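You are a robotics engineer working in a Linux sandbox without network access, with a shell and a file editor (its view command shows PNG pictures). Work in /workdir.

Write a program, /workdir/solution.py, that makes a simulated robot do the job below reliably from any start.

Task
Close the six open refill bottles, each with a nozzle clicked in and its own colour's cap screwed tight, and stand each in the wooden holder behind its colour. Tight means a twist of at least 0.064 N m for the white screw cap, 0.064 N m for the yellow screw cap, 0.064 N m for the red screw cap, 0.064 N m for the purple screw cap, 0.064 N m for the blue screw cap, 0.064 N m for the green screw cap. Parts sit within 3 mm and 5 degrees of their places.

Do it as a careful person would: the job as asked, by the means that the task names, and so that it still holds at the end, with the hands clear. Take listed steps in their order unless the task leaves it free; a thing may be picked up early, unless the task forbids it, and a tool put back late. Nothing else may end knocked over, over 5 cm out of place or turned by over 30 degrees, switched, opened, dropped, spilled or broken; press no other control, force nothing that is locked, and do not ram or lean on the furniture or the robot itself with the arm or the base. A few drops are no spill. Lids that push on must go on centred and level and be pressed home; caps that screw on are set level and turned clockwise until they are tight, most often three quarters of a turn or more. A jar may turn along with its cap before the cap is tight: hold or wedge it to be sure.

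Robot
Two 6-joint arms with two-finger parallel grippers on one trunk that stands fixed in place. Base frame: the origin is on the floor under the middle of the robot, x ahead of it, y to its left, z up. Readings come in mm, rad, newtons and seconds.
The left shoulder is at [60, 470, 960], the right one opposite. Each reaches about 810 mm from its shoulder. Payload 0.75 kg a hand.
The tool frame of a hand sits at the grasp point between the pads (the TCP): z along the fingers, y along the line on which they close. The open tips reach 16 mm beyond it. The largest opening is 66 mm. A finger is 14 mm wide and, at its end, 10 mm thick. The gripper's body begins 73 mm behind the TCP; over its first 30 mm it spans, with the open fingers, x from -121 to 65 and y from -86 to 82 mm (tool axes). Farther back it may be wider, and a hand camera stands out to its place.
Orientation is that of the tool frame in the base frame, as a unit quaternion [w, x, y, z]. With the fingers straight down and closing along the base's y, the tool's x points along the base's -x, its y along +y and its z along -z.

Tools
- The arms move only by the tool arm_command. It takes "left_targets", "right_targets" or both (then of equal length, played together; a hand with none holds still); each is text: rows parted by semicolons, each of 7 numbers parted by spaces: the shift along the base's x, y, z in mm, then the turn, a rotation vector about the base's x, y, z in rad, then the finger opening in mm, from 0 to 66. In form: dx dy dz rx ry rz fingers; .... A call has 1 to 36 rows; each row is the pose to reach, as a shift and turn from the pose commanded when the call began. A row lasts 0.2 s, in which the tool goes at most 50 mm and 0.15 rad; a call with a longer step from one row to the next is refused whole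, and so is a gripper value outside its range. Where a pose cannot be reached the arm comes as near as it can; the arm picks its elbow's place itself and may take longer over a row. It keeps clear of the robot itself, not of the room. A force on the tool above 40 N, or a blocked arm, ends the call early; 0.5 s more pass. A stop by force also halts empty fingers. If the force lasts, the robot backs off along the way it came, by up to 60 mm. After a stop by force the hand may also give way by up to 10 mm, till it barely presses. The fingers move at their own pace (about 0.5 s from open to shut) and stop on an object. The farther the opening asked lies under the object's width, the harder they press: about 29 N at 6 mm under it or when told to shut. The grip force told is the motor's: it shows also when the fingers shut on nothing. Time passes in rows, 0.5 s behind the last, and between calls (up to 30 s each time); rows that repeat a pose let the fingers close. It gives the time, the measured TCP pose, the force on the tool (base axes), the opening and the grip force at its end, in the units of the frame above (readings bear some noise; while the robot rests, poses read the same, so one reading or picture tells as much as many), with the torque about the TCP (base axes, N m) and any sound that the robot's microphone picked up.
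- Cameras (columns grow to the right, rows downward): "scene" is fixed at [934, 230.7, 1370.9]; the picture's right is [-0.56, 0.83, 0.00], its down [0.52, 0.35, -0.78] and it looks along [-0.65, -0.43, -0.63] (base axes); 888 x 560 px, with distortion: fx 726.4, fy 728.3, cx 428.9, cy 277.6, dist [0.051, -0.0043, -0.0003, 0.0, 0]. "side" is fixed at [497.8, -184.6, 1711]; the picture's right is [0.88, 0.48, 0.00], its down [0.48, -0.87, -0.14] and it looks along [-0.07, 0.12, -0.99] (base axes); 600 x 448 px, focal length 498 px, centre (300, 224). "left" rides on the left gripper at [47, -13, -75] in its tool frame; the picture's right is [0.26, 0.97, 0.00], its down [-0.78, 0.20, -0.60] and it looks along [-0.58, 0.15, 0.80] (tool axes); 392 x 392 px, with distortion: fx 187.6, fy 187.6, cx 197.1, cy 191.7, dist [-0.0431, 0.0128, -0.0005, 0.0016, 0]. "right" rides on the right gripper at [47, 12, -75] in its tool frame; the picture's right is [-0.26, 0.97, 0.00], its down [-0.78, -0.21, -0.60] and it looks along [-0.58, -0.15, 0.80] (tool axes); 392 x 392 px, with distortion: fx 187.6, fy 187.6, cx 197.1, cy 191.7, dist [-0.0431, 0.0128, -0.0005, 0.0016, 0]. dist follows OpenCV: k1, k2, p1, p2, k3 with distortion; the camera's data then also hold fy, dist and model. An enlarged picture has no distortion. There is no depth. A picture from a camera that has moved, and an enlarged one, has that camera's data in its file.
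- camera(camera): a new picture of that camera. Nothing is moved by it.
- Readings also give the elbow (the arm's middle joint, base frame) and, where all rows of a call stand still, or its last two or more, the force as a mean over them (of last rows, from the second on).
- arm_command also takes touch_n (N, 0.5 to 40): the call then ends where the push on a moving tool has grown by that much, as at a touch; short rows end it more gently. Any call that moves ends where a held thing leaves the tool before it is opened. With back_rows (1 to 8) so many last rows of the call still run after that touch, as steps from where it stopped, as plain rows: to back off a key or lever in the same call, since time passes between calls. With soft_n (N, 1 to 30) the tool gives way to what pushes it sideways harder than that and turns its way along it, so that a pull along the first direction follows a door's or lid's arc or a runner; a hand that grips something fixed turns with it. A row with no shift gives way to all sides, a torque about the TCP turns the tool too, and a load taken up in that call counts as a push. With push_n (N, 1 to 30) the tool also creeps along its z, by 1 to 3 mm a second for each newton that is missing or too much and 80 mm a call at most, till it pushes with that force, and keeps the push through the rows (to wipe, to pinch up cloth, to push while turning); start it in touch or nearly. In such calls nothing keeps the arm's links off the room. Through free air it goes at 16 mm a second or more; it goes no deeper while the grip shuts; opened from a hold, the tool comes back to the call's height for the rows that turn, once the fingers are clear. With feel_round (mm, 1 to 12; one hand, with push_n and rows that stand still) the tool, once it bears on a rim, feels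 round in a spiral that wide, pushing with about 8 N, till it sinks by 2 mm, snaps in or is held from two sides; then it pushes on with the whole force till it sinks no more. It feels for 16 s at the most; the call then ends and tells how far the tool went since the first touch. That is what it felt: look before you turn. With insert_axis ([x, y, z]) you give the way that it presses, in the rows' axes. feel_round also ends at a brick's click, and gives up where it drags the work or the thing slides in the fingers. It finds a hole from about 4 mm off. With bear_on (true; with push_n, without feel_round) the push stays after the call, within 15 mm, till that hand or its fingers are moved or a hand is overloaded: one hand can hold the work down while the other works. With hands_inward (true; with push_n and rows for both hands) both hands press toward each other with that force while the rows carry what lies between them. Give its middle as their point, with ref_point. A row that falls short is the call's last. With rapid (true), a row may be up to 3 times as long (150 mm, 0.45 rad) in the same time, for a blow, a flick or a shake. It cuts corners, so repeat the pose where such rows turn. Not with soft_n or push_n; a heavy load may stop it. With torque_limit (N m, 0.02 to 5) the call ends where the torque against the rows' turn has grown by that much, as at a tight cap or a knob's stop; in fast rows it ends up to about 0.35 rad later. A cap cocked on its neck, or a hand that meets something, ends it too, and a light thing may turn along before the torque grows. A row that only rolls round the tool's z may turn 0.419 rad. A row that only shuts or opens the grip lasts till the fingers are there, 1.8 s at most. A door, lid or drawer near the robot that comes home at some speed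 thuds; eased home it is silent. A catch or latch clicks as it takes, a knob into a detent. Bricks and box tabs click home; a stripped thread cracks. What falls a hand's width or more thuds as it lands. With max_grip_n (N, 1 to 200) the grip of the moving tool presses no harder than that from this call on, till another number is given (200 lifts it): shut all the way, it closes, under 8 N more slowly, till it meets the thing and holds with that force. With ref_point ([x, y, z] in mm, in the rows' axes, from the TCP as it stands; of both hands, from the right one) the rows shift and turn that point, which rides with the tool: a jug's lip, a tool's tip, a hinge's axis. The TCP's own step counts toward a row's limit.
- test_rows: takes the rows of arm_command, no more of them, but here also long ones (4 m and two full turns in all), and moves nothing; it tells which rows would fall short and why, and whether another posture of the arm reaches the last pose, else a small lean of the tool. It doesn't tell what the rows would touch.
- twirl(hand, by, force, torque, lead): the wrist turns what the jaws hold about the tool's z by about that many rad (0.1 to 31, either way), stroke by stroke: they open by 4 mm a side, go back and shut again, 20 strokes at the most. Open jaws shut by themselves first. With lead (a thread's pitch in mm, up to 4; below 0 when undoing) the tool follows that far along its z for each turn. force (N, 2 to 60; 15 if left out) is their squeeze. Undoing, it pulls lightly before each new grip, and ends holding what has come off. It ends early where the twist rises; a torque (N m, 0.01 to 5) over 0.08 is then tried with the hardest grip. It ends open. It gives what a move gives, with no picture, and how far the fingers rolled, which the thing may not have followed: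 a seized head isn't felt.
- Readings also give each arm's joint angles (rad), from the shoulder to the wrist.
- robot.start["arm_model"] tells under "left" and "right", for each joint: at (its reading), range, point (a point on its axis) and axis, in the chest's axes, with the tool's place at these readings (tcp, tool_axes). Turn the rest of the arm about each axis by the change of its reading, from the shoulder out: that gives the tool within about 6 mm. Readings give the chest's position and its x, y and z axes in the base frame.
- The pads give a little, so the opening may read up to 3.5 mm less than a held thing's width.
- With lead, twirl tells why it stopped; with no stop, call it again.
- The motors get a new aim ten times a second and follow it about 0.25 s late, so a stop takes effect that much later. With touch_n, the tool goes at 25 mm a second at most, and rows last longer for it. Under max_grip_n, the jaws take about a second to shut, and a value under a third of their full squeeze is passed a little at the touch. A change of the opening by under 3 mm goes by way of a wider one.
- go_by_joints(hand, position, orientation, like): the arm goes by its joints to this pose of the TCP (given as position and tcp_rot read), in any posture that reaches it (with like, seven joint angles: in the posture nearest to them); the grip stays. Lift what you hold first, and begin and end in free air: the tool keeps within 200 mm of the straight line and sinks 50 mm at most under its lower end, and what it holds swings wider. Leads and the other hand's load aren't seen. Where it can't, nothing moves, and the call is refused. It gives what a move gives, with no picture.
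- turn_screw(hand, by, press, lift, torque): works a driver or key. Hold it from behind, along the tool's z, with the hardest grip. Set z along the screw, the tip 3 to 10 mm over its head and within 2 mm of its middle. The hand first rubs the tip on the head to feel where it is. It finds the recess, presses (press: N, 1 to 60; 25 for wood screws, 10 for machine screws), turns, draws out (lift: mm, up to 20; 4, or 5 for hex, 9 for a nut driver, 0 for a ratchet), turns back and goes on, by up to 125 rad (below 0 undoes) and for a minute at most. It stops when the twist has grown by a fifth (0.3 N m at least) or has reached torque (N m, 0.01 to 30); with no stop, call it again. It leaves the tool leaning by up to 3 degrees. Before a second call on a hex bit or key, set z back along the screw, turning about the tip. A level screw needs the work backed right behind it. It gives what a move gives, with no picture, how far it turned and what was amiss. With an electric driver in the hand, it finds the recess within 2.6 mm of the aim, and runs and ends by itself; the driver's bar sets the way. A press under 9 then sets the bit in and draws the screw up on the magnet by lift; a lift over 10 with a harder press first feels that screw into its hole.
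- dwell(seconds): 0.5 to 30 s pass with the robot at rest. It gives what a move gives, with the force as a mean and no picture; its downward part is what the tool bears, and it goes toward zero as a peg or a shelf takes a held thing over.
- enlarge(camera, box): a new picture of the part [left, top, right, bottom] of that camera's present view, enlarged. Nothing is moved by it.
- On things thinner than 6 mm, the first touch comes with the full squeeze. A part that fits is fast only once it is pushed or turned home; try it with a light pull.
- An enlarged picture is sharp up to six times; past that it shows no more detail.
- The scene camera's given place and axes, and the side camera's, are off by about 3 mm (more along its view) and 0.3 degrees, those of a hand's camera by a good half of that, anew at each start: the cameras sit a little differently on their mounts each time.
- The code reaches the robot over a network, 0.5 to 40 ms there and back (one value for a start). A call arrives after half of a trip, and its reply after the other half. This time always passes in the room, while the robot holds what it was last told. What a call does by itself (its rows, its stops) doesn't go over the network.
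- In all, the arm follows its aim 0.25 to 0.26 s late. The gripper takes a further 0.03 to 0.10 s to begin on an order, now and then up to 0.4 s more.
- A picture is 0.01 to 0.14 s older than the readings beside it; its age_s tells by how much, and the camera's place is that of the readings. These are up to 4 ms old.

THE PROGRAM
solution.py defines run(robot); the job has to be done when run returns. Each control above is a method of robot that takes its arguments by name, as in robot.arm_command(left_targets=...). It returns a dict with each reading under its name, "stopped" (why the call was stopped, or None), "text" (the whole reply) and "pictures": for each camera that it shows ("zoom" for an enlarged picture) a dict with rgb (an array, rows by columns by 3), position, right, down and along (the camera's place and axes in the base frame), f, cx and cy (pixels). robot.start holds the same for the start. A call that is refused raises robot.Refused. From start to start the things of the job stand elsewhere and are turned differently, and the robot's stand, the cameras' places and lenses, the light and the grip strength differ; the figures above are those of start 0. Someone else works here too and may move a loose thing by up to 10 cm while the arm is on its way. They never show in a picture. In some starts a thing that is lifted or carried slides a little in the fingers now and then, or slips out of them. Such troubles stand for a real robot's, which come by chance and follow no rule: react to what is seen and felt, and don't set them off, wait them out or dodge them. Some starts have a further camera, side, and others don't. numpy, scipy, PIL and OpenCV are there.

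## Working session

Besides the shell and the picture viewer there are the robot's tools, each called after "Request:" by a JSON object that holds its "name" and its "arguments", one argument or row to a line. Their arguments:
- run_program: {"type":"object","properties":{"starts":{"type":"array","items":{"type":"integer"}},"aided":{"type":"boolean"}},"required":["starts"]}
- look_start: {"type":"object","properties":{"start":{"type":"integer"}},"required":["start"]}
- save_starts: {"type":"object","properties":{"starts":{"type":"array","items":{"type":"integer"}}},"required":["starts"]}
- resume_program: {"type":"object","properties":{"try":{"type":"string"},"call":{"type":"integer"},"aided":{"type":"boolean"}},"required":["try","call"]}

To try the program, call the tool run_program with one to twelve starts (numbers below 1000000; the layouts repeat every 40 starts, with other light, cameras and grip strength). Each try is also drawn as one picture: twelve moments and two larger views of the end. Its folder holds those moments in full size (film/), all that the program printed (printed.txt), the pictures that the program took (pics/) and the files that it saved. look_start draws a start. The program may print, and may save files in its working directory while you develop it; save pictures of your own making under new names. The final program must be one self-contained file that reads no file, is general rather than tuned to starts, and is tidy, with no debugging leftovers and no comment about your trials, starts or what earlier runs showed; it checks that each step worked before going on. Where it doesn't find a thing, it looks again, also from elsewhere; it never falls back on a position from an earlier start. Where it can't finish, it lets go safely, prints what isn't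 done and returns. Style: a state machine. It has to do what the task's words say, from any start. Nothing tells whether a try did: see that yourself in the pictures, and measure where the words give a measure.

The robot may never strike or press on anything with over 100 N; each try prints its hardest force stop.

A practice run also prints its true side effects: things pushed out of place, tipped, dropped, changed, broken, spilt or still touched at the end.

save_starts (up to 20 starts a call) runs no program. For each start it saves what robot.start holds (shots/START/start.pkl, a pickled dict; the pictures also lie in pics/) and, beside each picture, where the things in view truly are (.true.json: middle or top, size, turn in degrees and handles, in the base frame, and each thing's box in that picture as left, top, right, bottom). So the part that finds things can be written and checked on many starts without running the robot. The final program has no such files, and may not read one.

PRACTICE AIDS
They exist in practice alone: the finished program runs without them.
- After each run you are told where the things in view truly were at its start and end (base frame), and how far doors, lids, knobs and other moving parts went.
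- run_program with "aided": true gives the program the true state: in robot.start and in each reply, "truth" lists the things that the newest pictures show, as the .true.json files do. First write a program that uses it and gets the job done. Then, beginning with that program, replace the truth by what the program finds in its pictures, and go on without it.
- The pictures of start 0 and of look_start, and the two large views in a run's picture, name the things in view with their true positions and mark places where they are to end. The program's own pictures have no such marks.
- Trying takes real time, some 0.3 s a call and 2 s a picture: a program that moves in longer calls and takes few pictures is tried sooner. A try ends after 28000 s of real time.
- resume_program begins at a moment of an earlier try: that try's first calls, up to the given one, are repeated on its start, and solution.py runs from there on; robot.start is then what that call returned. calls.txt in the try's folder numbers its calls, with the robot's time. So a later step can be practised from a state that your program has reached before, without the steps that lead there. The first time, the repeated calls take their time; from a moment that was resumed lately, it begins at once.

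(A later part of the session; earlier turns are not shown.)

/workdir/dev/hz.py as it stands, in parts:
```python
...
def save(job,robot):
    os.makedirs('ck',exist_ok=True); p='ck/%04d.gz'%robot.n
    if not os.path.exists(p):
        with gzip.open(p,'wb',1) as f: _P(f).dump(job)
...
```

View /tmp/ends0.png

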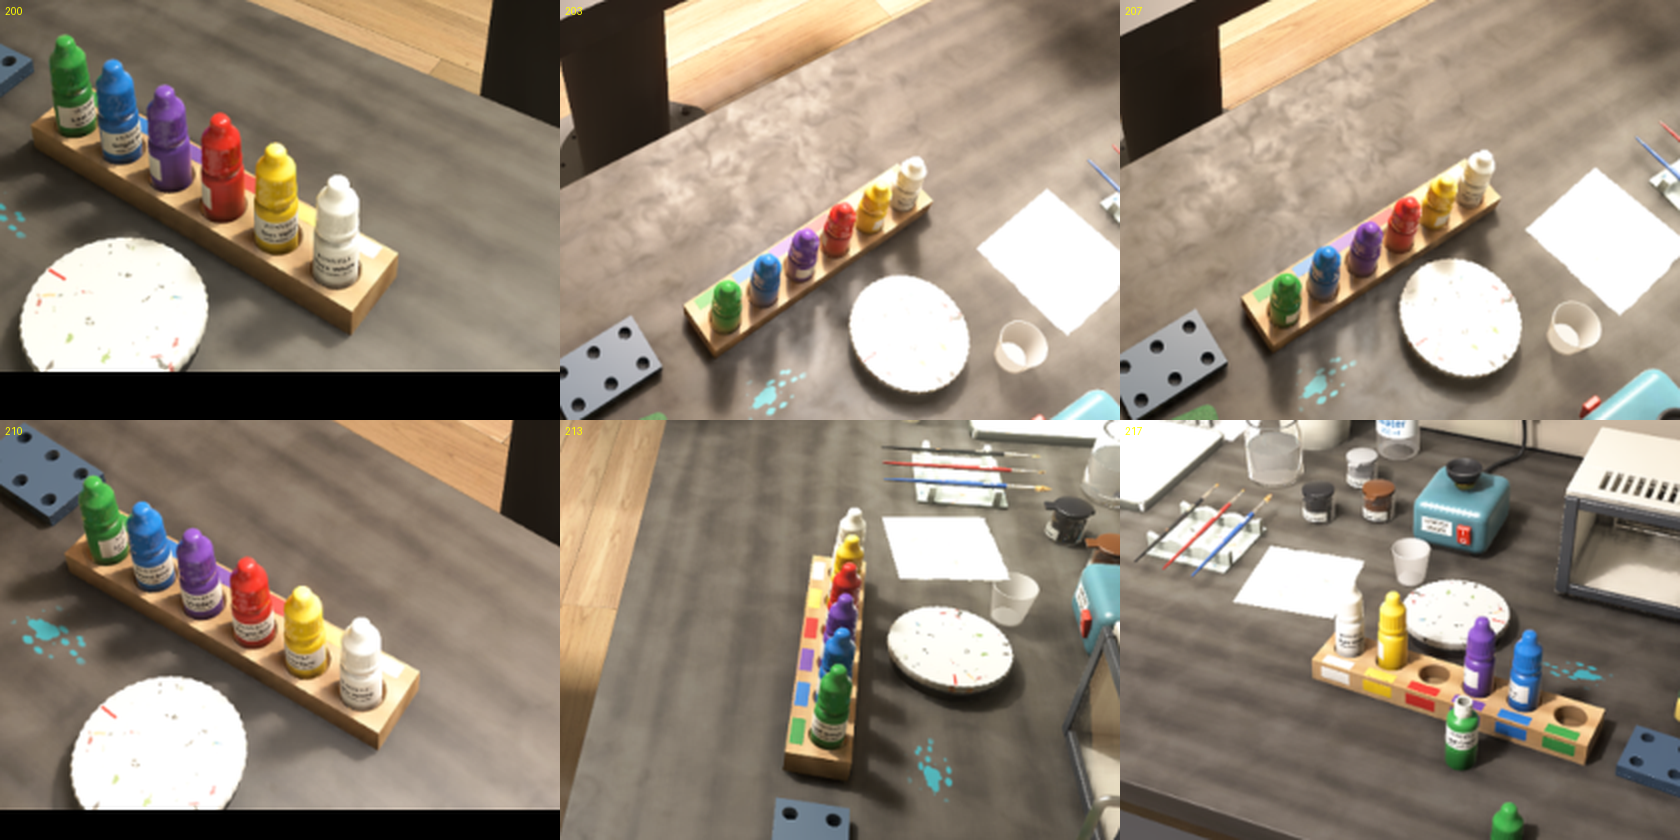

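View /tmp/ends1.png

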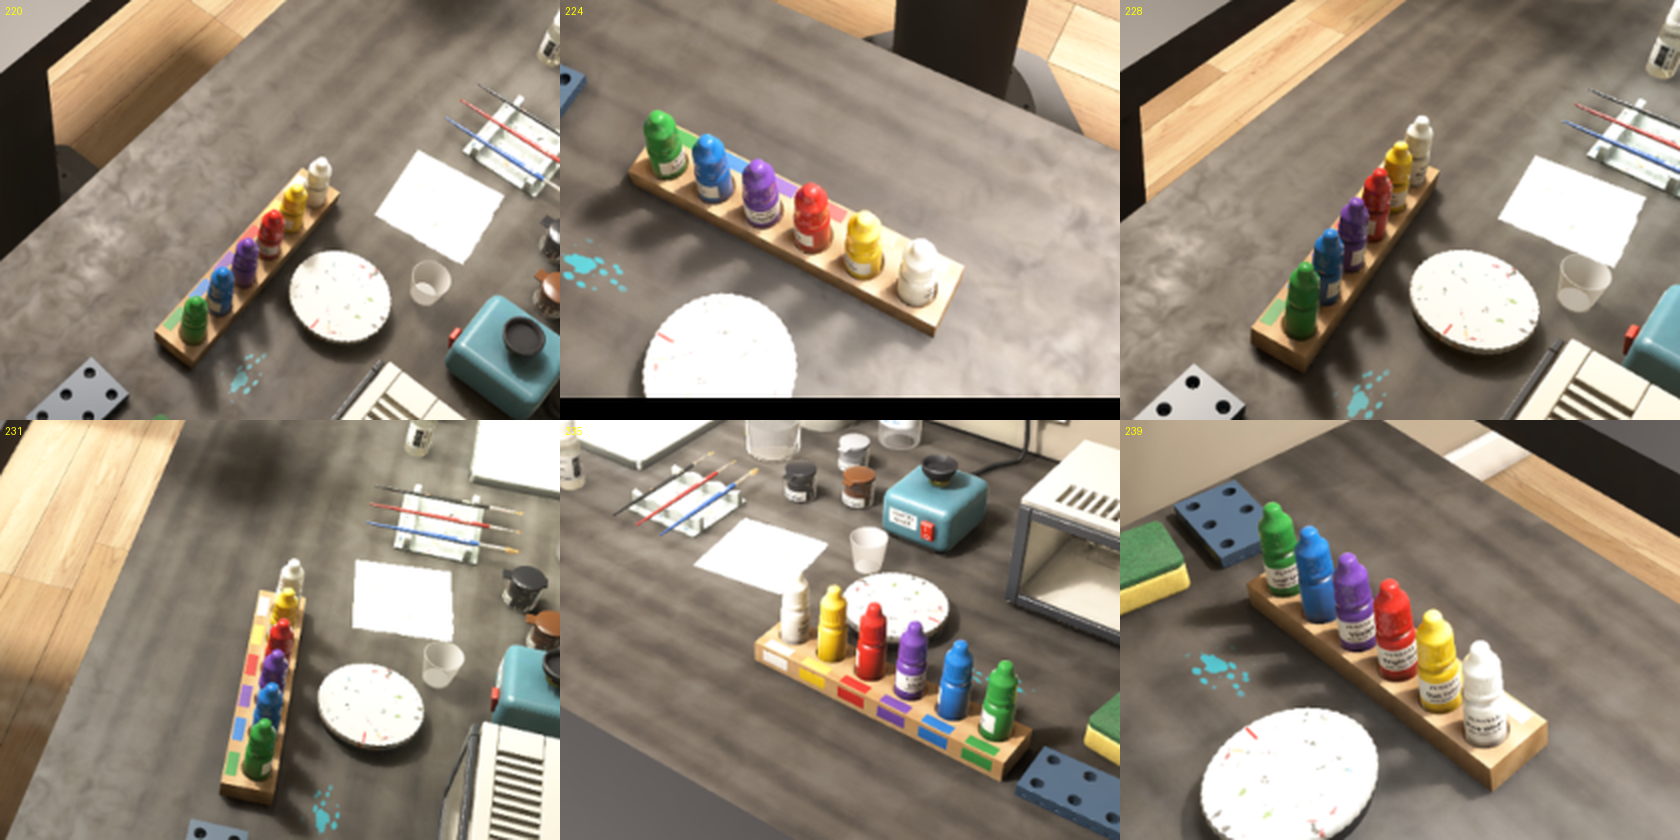

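```bash
cd /workdir/runs/049_start217; wc -l calls.txt; head -5 calls.txt | cut -c1-250; grep -niE "thud|left the|slip|leav|stopped" calls.txt | cut -c1-260 | head -40
```

```text
1920 calls.txt
1 3.6 s arm_command
2 5.4 s arm_command
3 5.4 s camera
4 9.7 s dwell
5 9.7 s enlarge
```

```bash
cd /workdir/runs/049_start217; awk '$2>700 && $2<1000' calls.txt | awk '{printf "%s:%s:%s  ", $1,$2,$4} END{print ""}' | sed 's/arm_command/a/g; s/enlarge/E/g; s/camera/C/g' | fold -w 220; ls pics | sed 's/_.*//' | sort -un | tr '\n' ' ' | fold -w 220 | head -20
```

```text
569:701.5:a  570:701.6:C  571:702.9:dwell  572:703.0:E  573:705.1:a  574:705.1:E  575:706.1:a  576:706.9:a  577:706.9:E  578:707.8:a  579:708.5:a  580:709.5:a  581:711.0:a  582:711.0:E  583:714.5:a  584:714.5:C  585:716.
2:dwell  586:716.2:E  587:717.6:a  588:717.6:E  589:717.7:E  590:719.0:a  591:719.1:E  592:719.2:E  593:720.4:a  594:721.1:a  595:721.8:a  596:722.6:a  597:723.9:a  598:725.0:a  599:725.8:a  600:726.5:a  601:727.6:a  602
:728.7:a  603:729.5:a  604:730.2:a  605:730.9:a  606:732.3:a  607:733.5:a  608:734.2:a  609:735.0:a  610:735.9:a  611:736.6:a  612:736.6:E  613:736.7:E  614:740.6:a  615:745.7:a  616:745.7:C  617:747.3:dwell  618:747.3:E
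  619:748.5:a  620:748.6:E  621:749.5:a  622:749.5:E  623:750.7:a  624:751.6:a  625:752.5:a  626:753.3:a  627:754.6:a  628:756.0:a  629:757.4:a  630:758.7:a  631:760.0:a  632:761.4:a  633:762.7:a  634:764.0:a  635:765.4:
a  636:766.7:a  637:767.6:a  638:768.4:a  639:769.1:a  640:769.8:a  641:770.5:a  642:770.6:E  643:770.6:E  644:772.4:a  645:780.4:a  646:782.9:a  647:782.9:C  648:784.4:dwell  649:784.4:E  650:785.6:a  651:785.7:E  652:7
87.1:a  653:787.1:E  654:788.2:a  655:789.0:a  656:789.7:a  657:791.0:a  658:792.4:a  659:793.7:a  660:795.0:a  661:796.4:a  662:797.7:a  663:799.0:a  664:800.4:a  665:801.7:a  666:803.2:a  667:804.2:a  668:804.9:a  669:
805.8:a  670:806.6:a  671:806.6:E  672:806.7:E  673:808.5:a  674:816.5:a  675:819.0:a  676:819.0:C  677:820.5:dwell  678:820.6:E  679:821.8:a  680:821.8:E  681:822.9:a  682:822.9:E  683:823.9:a  684:824.8:a  685:825.7:a 
 686:826.5:a  687:827.8:a  688:829.1:a  689:830.5:a  690:831.4:a  691:832.1:a  692:833.5:a  693:834.8:a  694:836.1:a  695:837.5:a  696:838.8:a  697:839.9:a  698:840.9:a  699:841.6:a  700:842.5:a  701:843.2:a  702:843.3:E
  703:843.4:E  704:846.0:a  705:849.8:a  706:849.8:C  707:851.2:dwell  708:851.2:E  709:852.7:a  710:852.8:E  711:854.2:a  712:854.2:E  713:855.9:a  714:857.4:a  715:858.5:a  716:860.1:a  717:860.1:E  718:862.4:dwell  71
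9:862.4:E  720:864.5:a  721:864.6:E  722:869.4:a  723:869.5:E  724:875.2:a  725:875.2:E  726:878.0:a  727:878.1:E  728:880.1:dwell  729:880.1:E  730:881.9:dwell  731:882.0:E  732:885.1:dwell  733:885.1:E  734:889.9:dwell
  735:889.9:E  736:892.1:dwell  737:892.1:E  738:894.1:dwell  739:894.1:E  740:896.3:dwell  741:896.3:E  742:898.1:dwell  743:898.1:E  744:901.7:dwell  745:901.8:E  746:907.8:dwell  747:907.8:E  748:909.9:dwell  749:909.
9:E  750:911.8:dwell  751:911.8:E  752:915.0:dwell  753:915.0:E  754:918.4:dwell  755:918.4:E  756:925.0:dwell  757:925.1:E  758:933.0:dwell  759:933.0:E  760:936.3:dwell  761:936.3:E  762:940.1:dwell  763:940.1:E  764:9
45.5:dwell  765:945.5:E  766:950.1:dwell  767:950.1:E  768:952.2:dwell  769:952.2:E  770:954.2:dwell  771:954.2:E  772:958.6:dwell  773:958.6:E  774:961.5:dwell  775:961.5:E  776:964.5:dwell  777:964.5:E  778:968.0:dwell
  779:968.0:E  780:971.1:dwell  781:971.1:E  782:974.4:dwell  783:974.4:E  784:979.2:dwell  785:979.2:E  786:983.7:dwell  787:983.7:E  788:988.1:dwell  789:988.1:E  790:992.4:dwell  791:992.4:E  792:994.4:dwell  793:994.
4:E  794:996.1:dwell  795:996.2:E  796:999.8:dwell  797:999.8:E  
000 004 006 009 011 014 016 019 021 024 027 029 032 034 038 040 043 046 049 051 054 057 059 061 062 065 067 069 071 077 079 082 085 086 088 089 101 102 106 108 110 112 119 121 124 128 129 131 132 143 144 148 150 152 154 
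159 162 164 166 167 168 170 171 184 185 189 191 193 195 200 203 205 208 209 211 212 224 225 228 230 233 235 241 243 246 248 249 250 252 253 265 266 270 272 274 276 280 283 285 287 288 289 291 292 309 310 313 315 317 319 
340 341 345 347 349 351 371 372 377 379 381 383 406 407 411 413 415 417 420 422 424 427 428 432 433 452 453 456 459 461 463 466 468 470 473 474 476 477 488 489 493 495 497 499 517 518 523 525 527 529 550 551 555 557 559 
561 581 582 585 587 589 591 594 596 598 601 602 604 605 611 612 615 617 619 622 627 629 631 633 634 636 637 658 659 662 664 666 668 689 690 694 696 698 700 719 720 724 726 728 730 750 751 755 757 759 761 766 768 770 772 
774 776 778 780 782 784 787 789 791 793 795 797 799 801 803 805 807 809 811 814 816 818 820 822 824 826 828 830 832 834 836 838 840 843 845 847 849 851 853 855 857 859 861 863 865 867 869 871 873 875 877 879 882 884 886 
888 890 892 894 896 898 900 902 904 906 908 910 912 914 916 918 920 922 924 926 928 930 932 935 937 939 941 943 945 947 949 951 953 955 958 960 963 965 968 970 972 975 978 981 984 986 988 991 993 995 997 1000 1002 1004 1
007 1008 1010 1011 1023 1024 1041 1042 1045 1047 1049 1051 1069 1070 1074 1076 1078 1081 1099 1100 1104 1106 1108 1110 1129 1130 1133 1135 1137 1139 1144 1147 1149 1152 1153 1156 1157 1166 1167 1170 1172 1174 1177 1180 1
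182 1184 1186 1187 1188 1190 1191 1198 1199 1202 1204 1206 1208 1227 1228 1232 1234 1236 1238 1259 1260 1264 1266 1268 1270 1290 1291 1294 1296 1298 1300 1305 1308 1310 1313 1314 1316 1317 1322 1323 1326 1328 1330 1333 1
340 1342 1344 1349 1352 1354 1356 1358 1360 1362 1364 1366 1368 1371 1373 1375 1377 1379 1381 1383 1385 1387 1389 1391 1393 1395 1397 1400 1402 1404 1406 1408 1410 1412 1414 1416 1418 1420 1422 1424 1426 1428 1430 1433 1
435 1437 1439 1441 1443 1445 1447 1449 1451 1453 1455 1457 1459 1461 1463 1465 1467 1469 1471 1473 1476 1478 1480 1482 1484 1486 1488 1490 1492 1494 1496 1498 1500 1502 1504 1506 1508 1510 1512 1515 1519 1522 1524 1527 1
529 1531 1533 1536 1539 1542 1544 1546 1549 1551 1554 1556 1558 1560 1562 1564 1566 1568 1570 1572 1574 1576 1578 1580 1582 1584 1587 1589 1591 1593 1595 1597 1599 1601 1603 1605 1607 1609 1611 1613 1616 1618 1620 1622 1
624 1626 1628 1630 1632 1634 1636 1638 1640 1642 1644 1646 1648 1650 1652 1654 1656 1658 1661 1663 1665 1667 1669 1671 1673 1675 1677 1679 1681 1683 1685 1687 1689 1691 1693 1695 1697 1699 1701 1703 1705 1707 1709 1711 1
714 1716 1718 1720 1722 1724 1726 1728 1730 1732 1734 1736 1738 1740 1742 1744 1747 1749 1752 1754 1756 1758 1762 1765 1768 1771 1774 1776 1779 1781 1783 1785 1787 1790 1792 1794 1796 1798 1800 1803 1805 1807 1809 1811 1
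813 1815 1817 1819 1821 1823 1825 1827 1829 1831 1833 1835 1837 1839 1841 1843 1845 1848 1850 1852 1854 1856 1858 1860 1862 1864 1866 1868 1870 1872 1874 1876 1878 1880 1882 1884 1886 1888 1890 1892 1894 1896 1898 1900 1
902 1904 1906 1908 1910 1913 1915 1917 1919 1921 1923 1925 1927 1929 1931 1933 1935 1937 1939 1941 1943 1945 1947 1949 1951 1953 1955 1958 1961 1964 1966 1969 1971 1973 1975 1978 1982 1985 1987 1989 1992 1994 1996 
```

```bash
cd /workdir; grep -n "^def \|^class \|    def " solution.py | cut -c1-110 | awk '{printf "%s | ", $0} END{print ""}' | sed 's/    def //g; s/def //g; s/self, //g' | fold -w 240
```

```text
38:unit(v): | 42:norm(v): | 46:turn(vector): | 51:turn_of(axes): | 56:swing(start, end): | 64:compose(outer, inner): | 68:invert(pose): | 72:place(pose, points): | 76:gap(pose, origin): | 81:shifted(pose, shift): | 85:corners(xs, ys, zs): |
 89:class Block: | 92:__init__(points): | 98:distance(points): | 101:hides(points, eye, margin): | 140:chain(side, joints): | 150:forward(side, joints): | 154:jacobian(side, joints): | 161:inverse(side, pose): | 178:gravity_torque(side, joi
nts): | 190:finger_parts(opening): | 196:hand_parts(opening): | 204:class Lathe: | 210:__init__(profile, rings=(), slant=0.0): | 218:radius_at(height): | 221:lowest(pose): | 226:lying(heading): | 232:hides(points, eye, margin=-0.25): | 242:
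outline(eye, step): | 250:    add(at, angles, tangent, normal): | 253:    circle(radius): | 281:balls(self): | 288:class Rack: | 301:hides(points, eye, margin=-0.25): | 307:outline(eye, step): | 320:balls(self): | 338:raised(profile, height
): | 357:class Belief: | 360:__init__(self): | 363:claim(count): | 368:restart(part, sigma): | 372:loosen(part, sigma): | 375:copy(self): | 378:restore(copy): | 381:fade(part, sigma, keep): | 388:spread(shift, angle): | 392:carried(slope, l
ever): | 397:class Frame: | 400:__init__(belief, pose, sigma, parent=None): | 404:restart(pose, sigma, parent=None): | 408:local(self): | 412:pose(self): | 415:slope(self): | 424:hand_over(parent, sigma): | 439:class Thing(Frame): | 442:__i
nit__(belief, kind, colour, shape): | 448:__str__(self): | 451:middle(self): | 454:whole(self): | 458:lean(self): | 461:lies(self): | 464:held(self): | 467:play(self): | 481:turn_up(pose, sigma): | 487:loosen(sigma): | 490:unsettle(camera, 
guess=None): | 500:confirm(eye): | 506:miss(self): | 522:ramp(value, low, high): | 526:colour_cast(rgb): | 534:balanced(rgb, cast): | 539:tint(rgb, colour): | 552:grain(rgb): | 559:sample(image, pixels): | 563:lattice(reach, step): | 569:cl
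ass View: | 572:__init__(picture, camera, cast): | 582:aim(self): | 585:pixels(points): | 597:scale(point): | 601:contains(pixels, margin=3): | 604:layer(name, shrink): | 616:probe(name, pixels, scale): | 621:edges(pixels, normals, reach): 
| 634:class Outline: | 637:__init__(view, shape, colour, pose, screens=(), step=2.0): | 655:motion(direction): | 659:likeness(colour, offsets=STILL): | 665:scores(offsets=STILL): | 671:level_scores(shifts): | 675:slide(reach): | 682:class T
race(Outline): | 685:__init__(view, thing, screens): | 693:pixels(self): | 696:likeness(colour, offsets=STILL): | 701:agreement(matched): | 707:slid(self): | 722:strayed(fit): | 732:doubt(cov): | 737:evidence(offsets, weights, blur): | 759:
class Trouble(Exception): | 763:camera_pose(picture): | 768:class Arm: | 769:__init__(robot, side, belief): | 782:read(reply): | 798:footing(self): | 804:pose(joints=None): | 811:bodies(fingers_only=False): | 819:slope(self): | 827:solve(po
se, margin=0.0): | 835:lag(joints, heading): | 840:send(commands, opening=None, **options): | 857:divide(start, end, pace): | 866:follow(path, opening=None, pace=40.0, pressed=False): | 889:push(shift, force, roll=0.0): | 897:grip(opening, 
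**options): | 900:line(pose): | 911:glide(pose, **options): | 914:near(pose, tolerance): | 918:settle(pose, tolerance): | 939:class World: | 940:__init__(robot): | 958:placed(self): | 961:riders(carrier, kind=None): | 964:held(self): | 967:
missing(self): | 972:plug(bottle): | 977:join(bottle): | 983:joined(bottle): | 986:part(bottle): | 993:picture(name, centre=None, radius=None): | 1011:robot_screens(view): | 1020:screens(view, middle, extent, but=None): | 1028:traces(view, 
things): | 1040:adjust(prior, findings, blur=0.15): | 1051:observe(view, things=None): | 1083:reconsider(view, prior, fits): | 1102:study(view): | 1116:study_closely(names, things, radius): | 1123:lead(trace, shift, score): | 1129:own_lead(
trace, cov): | 1138:common_leads(traces, cov): | 1161:bench_points(height): | 1165:beyond(points): | 1171:peaks(scores, spacing, least, most): | 1178:aliases(pose): | 1185:holder_votes(world, view): | 1193:find_holder(world, view): | 1221:m
oved(image, rows, columns): | 1227:taken(world, view, but=None): | 1242:standing(shape): | 1247:fallen(shape): | 1251:stances(world, shape, astray): | 1260:lifted(options, height): | 1269:candidates(view, options, colours, allowed, mask, sc
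reens): | 1298:overlaps(shape, pose, other): | 1305:find_parts(world, view, missing, allowed, astray): | 1333:find_stance(world, view, thing, eye): | 1338:rated(shape, pose, reach): | 1356:bareness(world, view): | 1371:label_samples(world, 
view): | 1386:label_order(sums): | 1430:class Blocked(Trouble): | 1434:grasp(grip, tilt): | 1441:round_about(origin, tool): | 1446:lying_grasp(grip, pose, tilt, roll=0.0): | 1455:stacked(poses): | 1459:standing_grasps(grip, origin): | 1464:
laying_grasps(grip, shape, spot): | 1469:pick_grasps(grip, thing): | 1475:hand_corners(opening): | 1481:clearances(parts, poses, centres, radii): | 1487:excess(value): | 1491:class Planner: | 1492:__init__(world): | 1498:take_stock(self): |
 1515:rule_out(spot): | 1518:balls(ignore=()): | 1527:level(self): | 1532:costs(arm, poses, opening, balls, foot): | 1560:table(poses, grip, ignore, foot=TABLE): | 1565:pick_table(grip, thing): | 1570:put_table(grip, origin, ignore): | 1573
:screw_costs(origin, ignore, spare=0.0): | 1582:screw_station(bottle, cap): | 1592:put_costs(thing, goal): | 1597:put_pose(thing, goal): | 1603:spots(ignore, room=28.0): | 1621:nearest_spots(thing): | 1624:carry(grip, thing, picks, puts, go
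al, later=0.0): | 1632:direct(grip, thing, goal): | 1636:route(thing, goal): | 1644:ways(grip, thing, goal): | 1657:layings(grip, thing, picks, puts): | 1673:workplace(bottle, hole, cap=None): | 1692:link(picks, puts): | 1697:journey(picks,
 puts, halts): | 1702:class Spot: | 1706:__init__(point, laid=None): | 1709:origin(self): | 1713:class Socket: | 1717:__init__(carrier, point, fitting): | 1721:origin(self): | 1740:class Hands: | 1741:__init__(world, planner): | 1744:lowest
(arm, pose): | 1752:above(arm, pose): | 1755:guard(arm, done): | 1768:forget(thing): | 1773:swung_up(arm, joints): | 1780:rise(arm): | 1790:cross(arm, pose, opening=None): | 1807:park(arm): | 1811:travel(arm, pose, opening=None): | 1817:out
look(arm, point, swivel): | 1831:overlook(arm, things): | 1842:peer(arm, things, others=()): | 1856:peep(arm, thing): | 1871:home_in(arm, pose, tolerance): | 1874:take(thing, station): | 1878:    frame(): | 1881:    aim(height): | 1910:pinc
h(arm, pose, grip): | 1924:draw_out(thing): | 1930:aim(thing, goal, height, tool=None): | 1938:height(thing, goal): | 1941:put(thing, goal): | 1960:put_aside(thing): | 1971:let_go(thing): | 1983:bring(arm, thing, goal): | 2000:sink(arm, thi
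ng, goal, mark, offset=0): | 2005:land(arm, thing, goal): | 2014:lower(arm, thing, goal): | 2032:bear(arm, thing, point, force, roll=0.0): | 2039:click(arm, nozzle, goal): | 2059:unload(arm, thing, point): | 2065:leave(thing, goal): | 2082:
stroke(bottle, cap): | 2111:tight(twists): | 2129:class Job: | 2132:__init__(robot): | 2144:faults(self): | 2148:advance(self): | 2160:stage(colour): | 2169:sought(self): | 2172:scan(view, centre, astray=False): | 2188:verify(thing, eye): |
 2201:nearest_arm(point): | 2205:park(self): | 2209:undertake(carry): | 2217:undertake_aside(thing): | 2225:check_place(bottle): | 2234:find_holder(self): | 2249:survey(self): | 2274:search(self): | 2305:choose(self): | 2322:dare(self): | 2
328:plan_nozzle(self): | 2341:plan_cap(self): | 2355:plan_screwing(self): | 2366:plan_shelving(self): | 2369:take(self): | 2377:deliver(self): | 2390:screw(self): | 2402:recover(self): | 2410:put_aside(self): | 2416:inspect(self): | 2432:gi
ve_up(self): | 2441:finish(self): | 2450:run(robot): | 
```

```bash
cd /workdir/runs/049_start217; ls pics | grep png | awk -F_ '$1>=745 && $1<=775' | tr '\n' ' '; python3 - <<'E'
import glob,json
from PIL import Image,ImageDraw
def mont(lo,hi,out):
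    fs=[f for f in glob.glob('pics/*.png') if lo<=int(f.split('/')[1].split('_')[0])<=hi]
    fs.sort(key=lambda f:int(f.split('/')[1].split('_')[0]))
    M=Image.new('RGB',(400*4,330*((len(fs)+3)//4)))
    for i,f in enumerate(fs):
        im=Image.open(f).convert('RGB'); im.thumbnail((400,330))
        ImageDraw.Draw(im).text((4,4),f,fill=(255,255,0))
        M.paste(im,(400*(i%4),330*(i//4)))
    M.save(out)
mont(750,776,'/tmp/slip1.png')
mont(1308,1356,'/tmp/slip2.png')
E
sed -n 1740,2080p /workdir/solution.py
```

```text
750_zoom.png 751_zoom.png 755_right.png 757_zoom.png 759_zoom.png 761_zoom.png 766_zoom.png 768_zoom.png 770_zoom.png 772_zoom.png 774_zoom.png class Hands:
    def __init__(self, world, planner):
        self.world, self.planner = world, planner

    def lowest(self, arm, pose):
        """The height of the lowest point of a hand and its load, at a tool pose."""
        heights = [place(pose, points)[:, 2].min() for points in hand_corners(arm.opening)]
        for thing in self.world.riders(arm):
            centres, radii = thing.shape.balls()
            heights.append((place(compose(pose, thing.local()), centres)[:, 2] - radii).min())
        return min(heights)

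    def above(self, arm, pose):
        return shifted(pose, Z * max(0, self.planner.level() - self.lowest(arm, pose)))

    def guard(self, arm, done):
        """Make sure that a move ran to its end, and that the load is still there."""
        reason = arm.stopped or "it fell short"
        for thing in self.world.riders(arm):
            if not done:
                arm.grip(0)
            if arm.width < 1.5:
                self.forget(thing)
                arm.grip(thing.grip.opening)
                raise Trouble(f"the {thing} slipped out of the fingers")
        if not done:
            raise Trouble(f"the {arm.side} arm was stopped: {reason}")

    def forget(self, thing):
        """A thing has left the hand, and may be anywhere below it."""
        thing.hand_over(None, np.zeros(6))
        thing.placed = thing.seen = False

    def swung_up(self, arm, joints):
        """These joint readings, with the shoulder raised till hand and load are clear of everything."""
        joints, level = joints.copy(), self.planner.level()
        while self.lowest(arm, arm.pose(joints)) < level - 3 and joints[1] > JOINT_LOW[1]:
            joints[1] -= 0.01
        return joints

    def rise(self, arm):
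        """Go straight up; at the end of its reach, the arm swings up instead."""
        pose = self.above(arm, arm.pose())
        if pose[0][2] > arm.pose()[0][2] + 4:
            try:
                path = arm.line(pose)
            except Trouble:
                path = [self.swung_up(arm, arm.joints)]
            self.guard(arm, arm.follow(path))

    def cross(self, arm, pose, opening=None):
        """Go over everything to above a pose, the straight way and without tipping the load."""
        self.rise(arm)
        start, end = arm.pose(), self.above(arm, pose)
        way, path = arm.solve(end) - arm.joints, []
        if np.isnan(way).any():
            raise Trouble(f"the {arm.side} arm cannot reach that far")
        for part in np.linspace(0, 1, int(max(abs(way).max() / 0.24, norm(end[0] - start[0]) / 36)) + 2)[1:]:
            joints = arm.joints + way * part
            axes = arm.pose(joints)[1]
            for thing in self.world.riders(arm):
                axis = thing.local()[1][:, 2]
                axes = swing(axes @ axis, unit((start[1] * (1 - part) + end[1] * part) @ axis)) @ axes
            straight = arm.solve(self.above(arm, (start[0] + (end[0] - start[0]) * part, axes)))
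            path.append(self.swung_up(arm, straight if abs(straight - joints).max() < 0.7 else joints))
        self.guard(arm, arm.follow(path, opening))

    def park(self, arm):
        if norm(arm.pose()[0] - SHOULDER[arm.side] - PARKING) > 60 and not self.world.riders(arm):
            self.cross(arm, (SHOULDER[arm.side] + PARKING, DOWN))

    def travel(self, arm, pose, opening=None):
        for other in self.world.arms.values():
            if other is not arm:
                self.park(other)
        self.cross(arm, pose, opening)

    def outlook(self, arm, point, swivel):
        """Bring a hand's camera to look down on a point of the bench; tells whether it can."""
        way = (point - SHOULDER[arm.side]) * [1, 1, 0]
        axes = turn(Z * (np.arctan2(way[1], way[0]) + swivel)) @ DOWN
        way += axes[:, 0] * 120
        spot = SHOULDER[arm.side] + unit(way) * np.clip(norm(way), 240, 480)
        for bottle in self.world.riders(arm, "bottle"):
            axes = swing(axes @ bottle.local()[1][:, 2], Z) @ axes
        pose = np.r_[np.clip(spot[:2], [240, -470], [560, 470]), TABLE + 220], axes
        if np.isnan(arm.solve(pose, 0.1)).any():
            return False
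        self.travel(arm, pose)
        return True

    def overlook(self, arm, things):
        """Before going down, check that nothing round the things has been moved."""
        world, missing = self.world, self.world.missing()
        world.study(world.picture(arm.side))
        world.study_closely(["scene"], things, 110)
        if any(thing.misses for thing in world.placed() if thing not in missing):
            world.study(world.picture(arm.side, things[0].middle(), 110))
        for thing in world.missing():
            if thing not in missing:
                raise Trouble(f"the {thing} is no longer where it was")

    def peer(self, arm, things, others=()):
        """A close look that has to show the things, but for one that the fingers hold firmly."""
        radius = 18 + min(max(thing.shape.extent for thing in things), 45)
        needed = [thing for thing in things if thing.shaky or not thing.held()]
        shown = self.world.study_closely([arm.side, *others], things, radius)
        if not shown.issuperset(needed):
            for thing in needed:
                thing.loosen(thing.play() * (thing not in shown))
            shown |= self.world.study_closely([arm.side, *self.world.fixed], things, radius + 15)
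        for thing in needed:
            if thing not in shown and (thing.held() or not self.peep(arm, thing)):
                thing.miss()
                raise Trouble(f"the {thing} does not show where it should be")

    def peep(self, arm, thing):
        """Step aside for a look at a thing that the hand may hide; if it shows, come back and tell so."""
        back = shifted(arm.pose(), Z * 25)
        self.rise(arm)
        top = arm.pose()
        for way in (-X, Y, -Y):
            aside = shifted(top, unit(top[1] @ way * [1, 1, 0]) * 35)
            if thing.seen and np.isfinite(arm.solve(aside, 0.05)).all():
                self.guard(arm, arm.glide(aside))
                if thing in self.world.study_closely([arm.side, *self.world.fixed], [thing], 70):
                    self.guard(arm, arm.glide(top))
                    self.home_in(arm, back, 2.0)
                    return True
        return False

    def home_in(self, arm, pose, tolerance):
        self.guard(arm, arm.settle(pose, tolerance))

    def take(self, thing, station):
        """Come down on a thing and shut the fingers on it."""
        arm, grip, hover = station.arm, station.grip, 3.0 * thing.lies()

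        def frame():
            return thing.pose() if thing.lies() else (thing.pose()[0], np.eye(3))

        def aim(height):
            return shifted(compose(frame(), offset), Z * height)

        offset = compose(invert(frame()), station.pose)
        self.travel(arm, station.pose, grip.opening)
        self.overlook(arm, [thing])
        self.guard(arm, arm.glide(aim(24)))
        self.peer(arm, [thing])
        self.home_in(arm, aim(hover), 2.0)
        self.peer(arm, [thing])
        self.home_in(arm, aim(hover), 0.9)
        if not arm.near(aim(hover), 3.0):
            raise Trouble(f"the fingers do not get down beside the {thing}")
        before = thing.pose()
        if thing.lies():
            self.pinch(arm, aim(0), grip)
        else:
            arm.grip(0)
        if not 0.6 * grip.width < arm.width < grip.width + 4:
            arm.grip(grip.opening)
            thing.loosen(thing.play())
            raise Trouble(f"the fingers did not close properly on the {thing}")
        point, axes = compose(invert(arm.pose()), before)
        thing.shape, thing.shaky, thing.grip = thing.whole(), thing.lies(), grip
        thing.restart((point * [1, 0, 1], swing(axes[:, 2], unit(axes[:, 2] * [1, 0, 1])) @ axes),
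                      spread([0.9, 0.3, 0.9], 0.012), arm)
        for other in self.world.riders(None, "nozzle") * (thing.kind == "nozzle"):
            other.loosen(0.4 * other.play())

    def pinch(self, arm, pose, grip):
        """Feel for the bench beside a lying thing and shut the fingers, gently at first; tips that bear on it stick."""
        for _ in range(3):
            if arm.pose()[0][2] > pose[0][2] - 0.5 and arm.force[2] < TOUCH:
                self.guard(arm, arm.glide(shifted(pose, -2 * Z), pace=4.0))
        for squeeze in GENTLE_SQUEEZES:
            if arm.force[2] > TOUCH:
                eased = shifted(pose, Z * (arm.pose()[0][2] + 0.8 - pose[0][2]))
                self.guard(arm, arm.glide(eased, pace=4.0, pressed=True))
            arm.grip(0, max_grip_n=squeeze)
            if arm.width < grip.width + 5:
                break
        arm.grip(0, max_grip_n=200)

    def draw_out(self, thing):
        """Ease a held thing out of what it stands in, so that this stays behind."""
        arm = thing.parent
        self.unload(arm, thing, thing.pose()[0])
        self.guard(arm, arm.glide(shifted(arm.pose(), Z * 11), pace=3.0))

    def aim(self, thing, goal, height, tool=None):
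        """The tool's pose that has a held thing this high over its goal, turned like a given pose or its own."""
        if goal.laid:
            return shifted(goal.laid, Z * height)
        (point, held), (_, axes) = thing.local(), tool or thing.parent.pose()
        upright = swing(axes @ held[:, 2], Z) @ axes
        return goal.origin() - upright @ point + Z * height, upright

    def height(self, thing, goal):
        return thing.parent.pose()[0][2] - self.aim(thing, goal, 0)[0][2]

    def put(self, thing, goal):
        """Carry a held thing to its goal, set it in or down, and let go."""
        arm, fitting = thing.parent, goal.fitting
        if not goal.carrier:
            self.bring(arm, thing, goal)
            self.land(arm, thing, goal)
        elif norm(thing.pose()[0] - goal.origin()) > fitting.marks[-1] + 1.5:
            self.bring(arm, thing, goal)
            self.lower(arm, thing, goal)
        elif fitting is IN_MOUTH:
            self.click(arm, thing, goal)
        self.unload(arm, thing, goal.origin())
        arm.grip(thing.grip.opening)
        self.leave(thing, goal)
        if thing.clicked:
            self.world.plug(goal.carrier)
        self.guard(arm, arm.glide(shifted(arm.pose(), Z * 25)))
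        self.peer(arm, [goal.carrier if thing.clicked else thing], ["scene"])

    def put_aside(self, thing):
        """Set a held thing down on the nearest free place, by feel alone."""
        arm = thing.parent
        goals = (Spot(spot) for spot in self.planner.nearest_spots(thing))
        goal = next((goal for goal in goals if np.isfinite(self.planner.put_costs(thing, goal).min())), None)
        if not goal:
            raise Trouble(f"there is no room to set the {thing} down")
        self.travel(arm, self.planner.put_pose(thing, goal))
        self.home_in(arm, self.aim(thing, goal, 30), 3.0)
        self.let_go(thing)

    def let_go(self, thing):
        """Lower a held thing till it rests on something, and open the fingers."""
        arm, goal = thing.parent, Spot(np.r_[thing.pose()[0][:2], TABLE])
        for mark in np.arange(self.height(thing, goal) - 4, -9, -4):
            if not self.sink(arm, thing, goal, mark):
                break
        self.unload(arm, thing, goal.origin())
        arm.grip(thing.grip.opening)
        self.leave(thing, goal)
        thing.seen = False
        self.rise(arm)

    def bring(self, arm, thing, goal):
        """Bring a held thing to just over its goal."""
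        self.rise(arm)
        thing.loosen(CREEP)
        self.world.study_closely([arm.side], [thing], 45)
        for _ in range(3):
            pose = self.aim(thing, goal, 0, goal.laid or self.planner.put_pose(thing, goal))
            self.travel(arm, pose)
            thing.loosen(CREEP)
            self.overlook(arm, [thing, *goal.partners])
            if norm(gap(self.aim(thing, goal, 0, pose), pose) / spread(25, 0.1)) < 1:
                break
        if self.height(thing, goal) > goal.fitting.clear:
            self.home_in(arm, self.aim(thing, goal, goal.fitting.clear), 2.0)
        self.peer(arm, [thing, *goal.partners], self.world.fixed)
        self.home_in(arm, self.aim(thing, goal, goal.fitting.close), 1.4)

    def sink(self, arm, thing, goal, mark, offset=0):
        """Aim a held thing a little under a height; the soft joints keep it from pressing hard on a rim."""
        self.guard(arm, arm.glide(shifted(self.aim(thing, goal, mark - 3.5), offset), pace=4.0))
        return self.height(thing, goal) < mark

    def land(self, arm, thing, goal):
        """Let a held thing down on the bench, which has to bear it at about the right height."""
        for mark in goal.fitting.marks:
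            if self.height(thing, goal) < 7:
                self.sink(arm, thing, goal, mark)
        if not goal.fitting.marks[-1] < self.height(thing, goal) < 7:
            self.planner.rule_out(goal.origin())
            raise Blocked(f"there is no bare bench under the {thing}")

    def lower(self, arm, thing, goal):
        """Let a held thing down into its goal; while it lands on a rim, lift it and try beside.

        A nozzle that has wedged feels like one on the rim, so it is pressed either way.
        """
        for attempt in range(MOST_DABS):
            offset = turn(Z * 2.4 * attempt) @ X * 0.05 * attempt
            if attempt % 4 == 0:
                goal.carrier.loosen(0.15 * goal.carrier.play() * (attempt > 0))
                thing.loosen(4 * CREEP * (attempt > 0))
                self.peer(arm, [thing, *goal.partners], ["scene"])
            self.home_in(arm, shifted(self.aim(thing, goal, goal.fitting.close), offset), 0.9)
            entered = all(self.sink(arm, thing, goal, mark, offset) for mark in goal.fitting.marks)
            if self.click(arm, thing, goal) if goal.fitting is IN_MOUTH else entered:
                return
            self.guard(arm, arm.glide(self.aim(thing, goal, goal.fitting.close), pace=6.0, pressed=True))
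        raise Trouble(f"the {thing} does not go in")

    def bear(self, arm, thing, point, force, roll=0.0):
        """One small step with a held thing: down with a force, back over a point, and to upright."""
        at, axes = thing.pose()
        tilt = np.cross(axes[:, 2], Z) * 0.3
        shift = (point - at) * [0.6, 0.6, 0] + np.cross(tilt, arm.pose()[0] - at)
        self.guard(arm, arm.push(np.r_[shift, tilt], force, roll))

    def click(self, arm, nozzle, goal):
        """Press a nozzle ever harder into its bottle; tells whether it is in the mouth, with or without a snap.

        One that is in the mouth must not be lifted again, or the bottle may come along.
        """
        for _ in range(1 if nozzle.shaky else 2):
            for force in CLICK_FORCES:
                self.bear(arm, nozzle, goal.origin(), force)
                if arm.snapped:
                    self.bear(arm, nozzle, goal.origin(), 9)
                    nozzle.clicked = self.height(nozzle, goal) < 7
                if nozzle.clicked or self.height(nozzle, goal) < -6:
                    break
            self.unload(arm, nozzle, goal.origin())
            if nozzle.clicked or self.height(nozzle, goal) > ON_RIM:
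                return nozzle.clicked
            nozzle.loosen(nozzle.play())
            self.world.study_closely([arm.side, *self.world.fixed], [nozzle, goal.carrier], 50)
        return self.height(nozzle, goal) < ON_RIM

    def unload(self, arm, thing, point):
        """Take the push off a held thing, so that the hand stays put when it lets go."""
        for _ in range(3):
            if arm.force[2] > 4:
                self.bear(arm, thing, point, 0)

    def leave(self, thing, goal):
        """Note where a thing is that has just been let go."""
        (point, axes), carrier = thing.pose(), goal.carrier
        if goal.laid:
            pose = shifted(thing.shape.lying(np.arctan2(axes[1, 2], axes[0, 2])), thing.middle() * [1, 1, 0])
            thing.turn_up(pose, spread([4, 4, 1], [0.04, 0.04, 0.15]))
        elif not carrier:
            thing.restart((np.r_[point[:2], TABLE], np.eye(3)), spread([2, 2, 0.1], 0))
        elif goal.fitting is IN_MOUTH:
            thing.restart((goal.point + Z * 3, np.eye(3)), spread([0.5, 0.5, 2.0], [0.06, 0.06, 0]), carrier)
        else:
            height = np.clip(place(invert(carrier.pose()), point)[2] - goal.point[2], -6, 6)
            play = 1.5 if goal.fitting is IN_HOLE else 0.3
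            thing.restart((goal.point + Z * height, np.eye(3)), spread([play, play, 1.5], [0.025, 0.025, 0]), carrier)
        if carrier:
            carrier.loosen(carrier.play() * (0.5 if goal.partners else 0.1))
```

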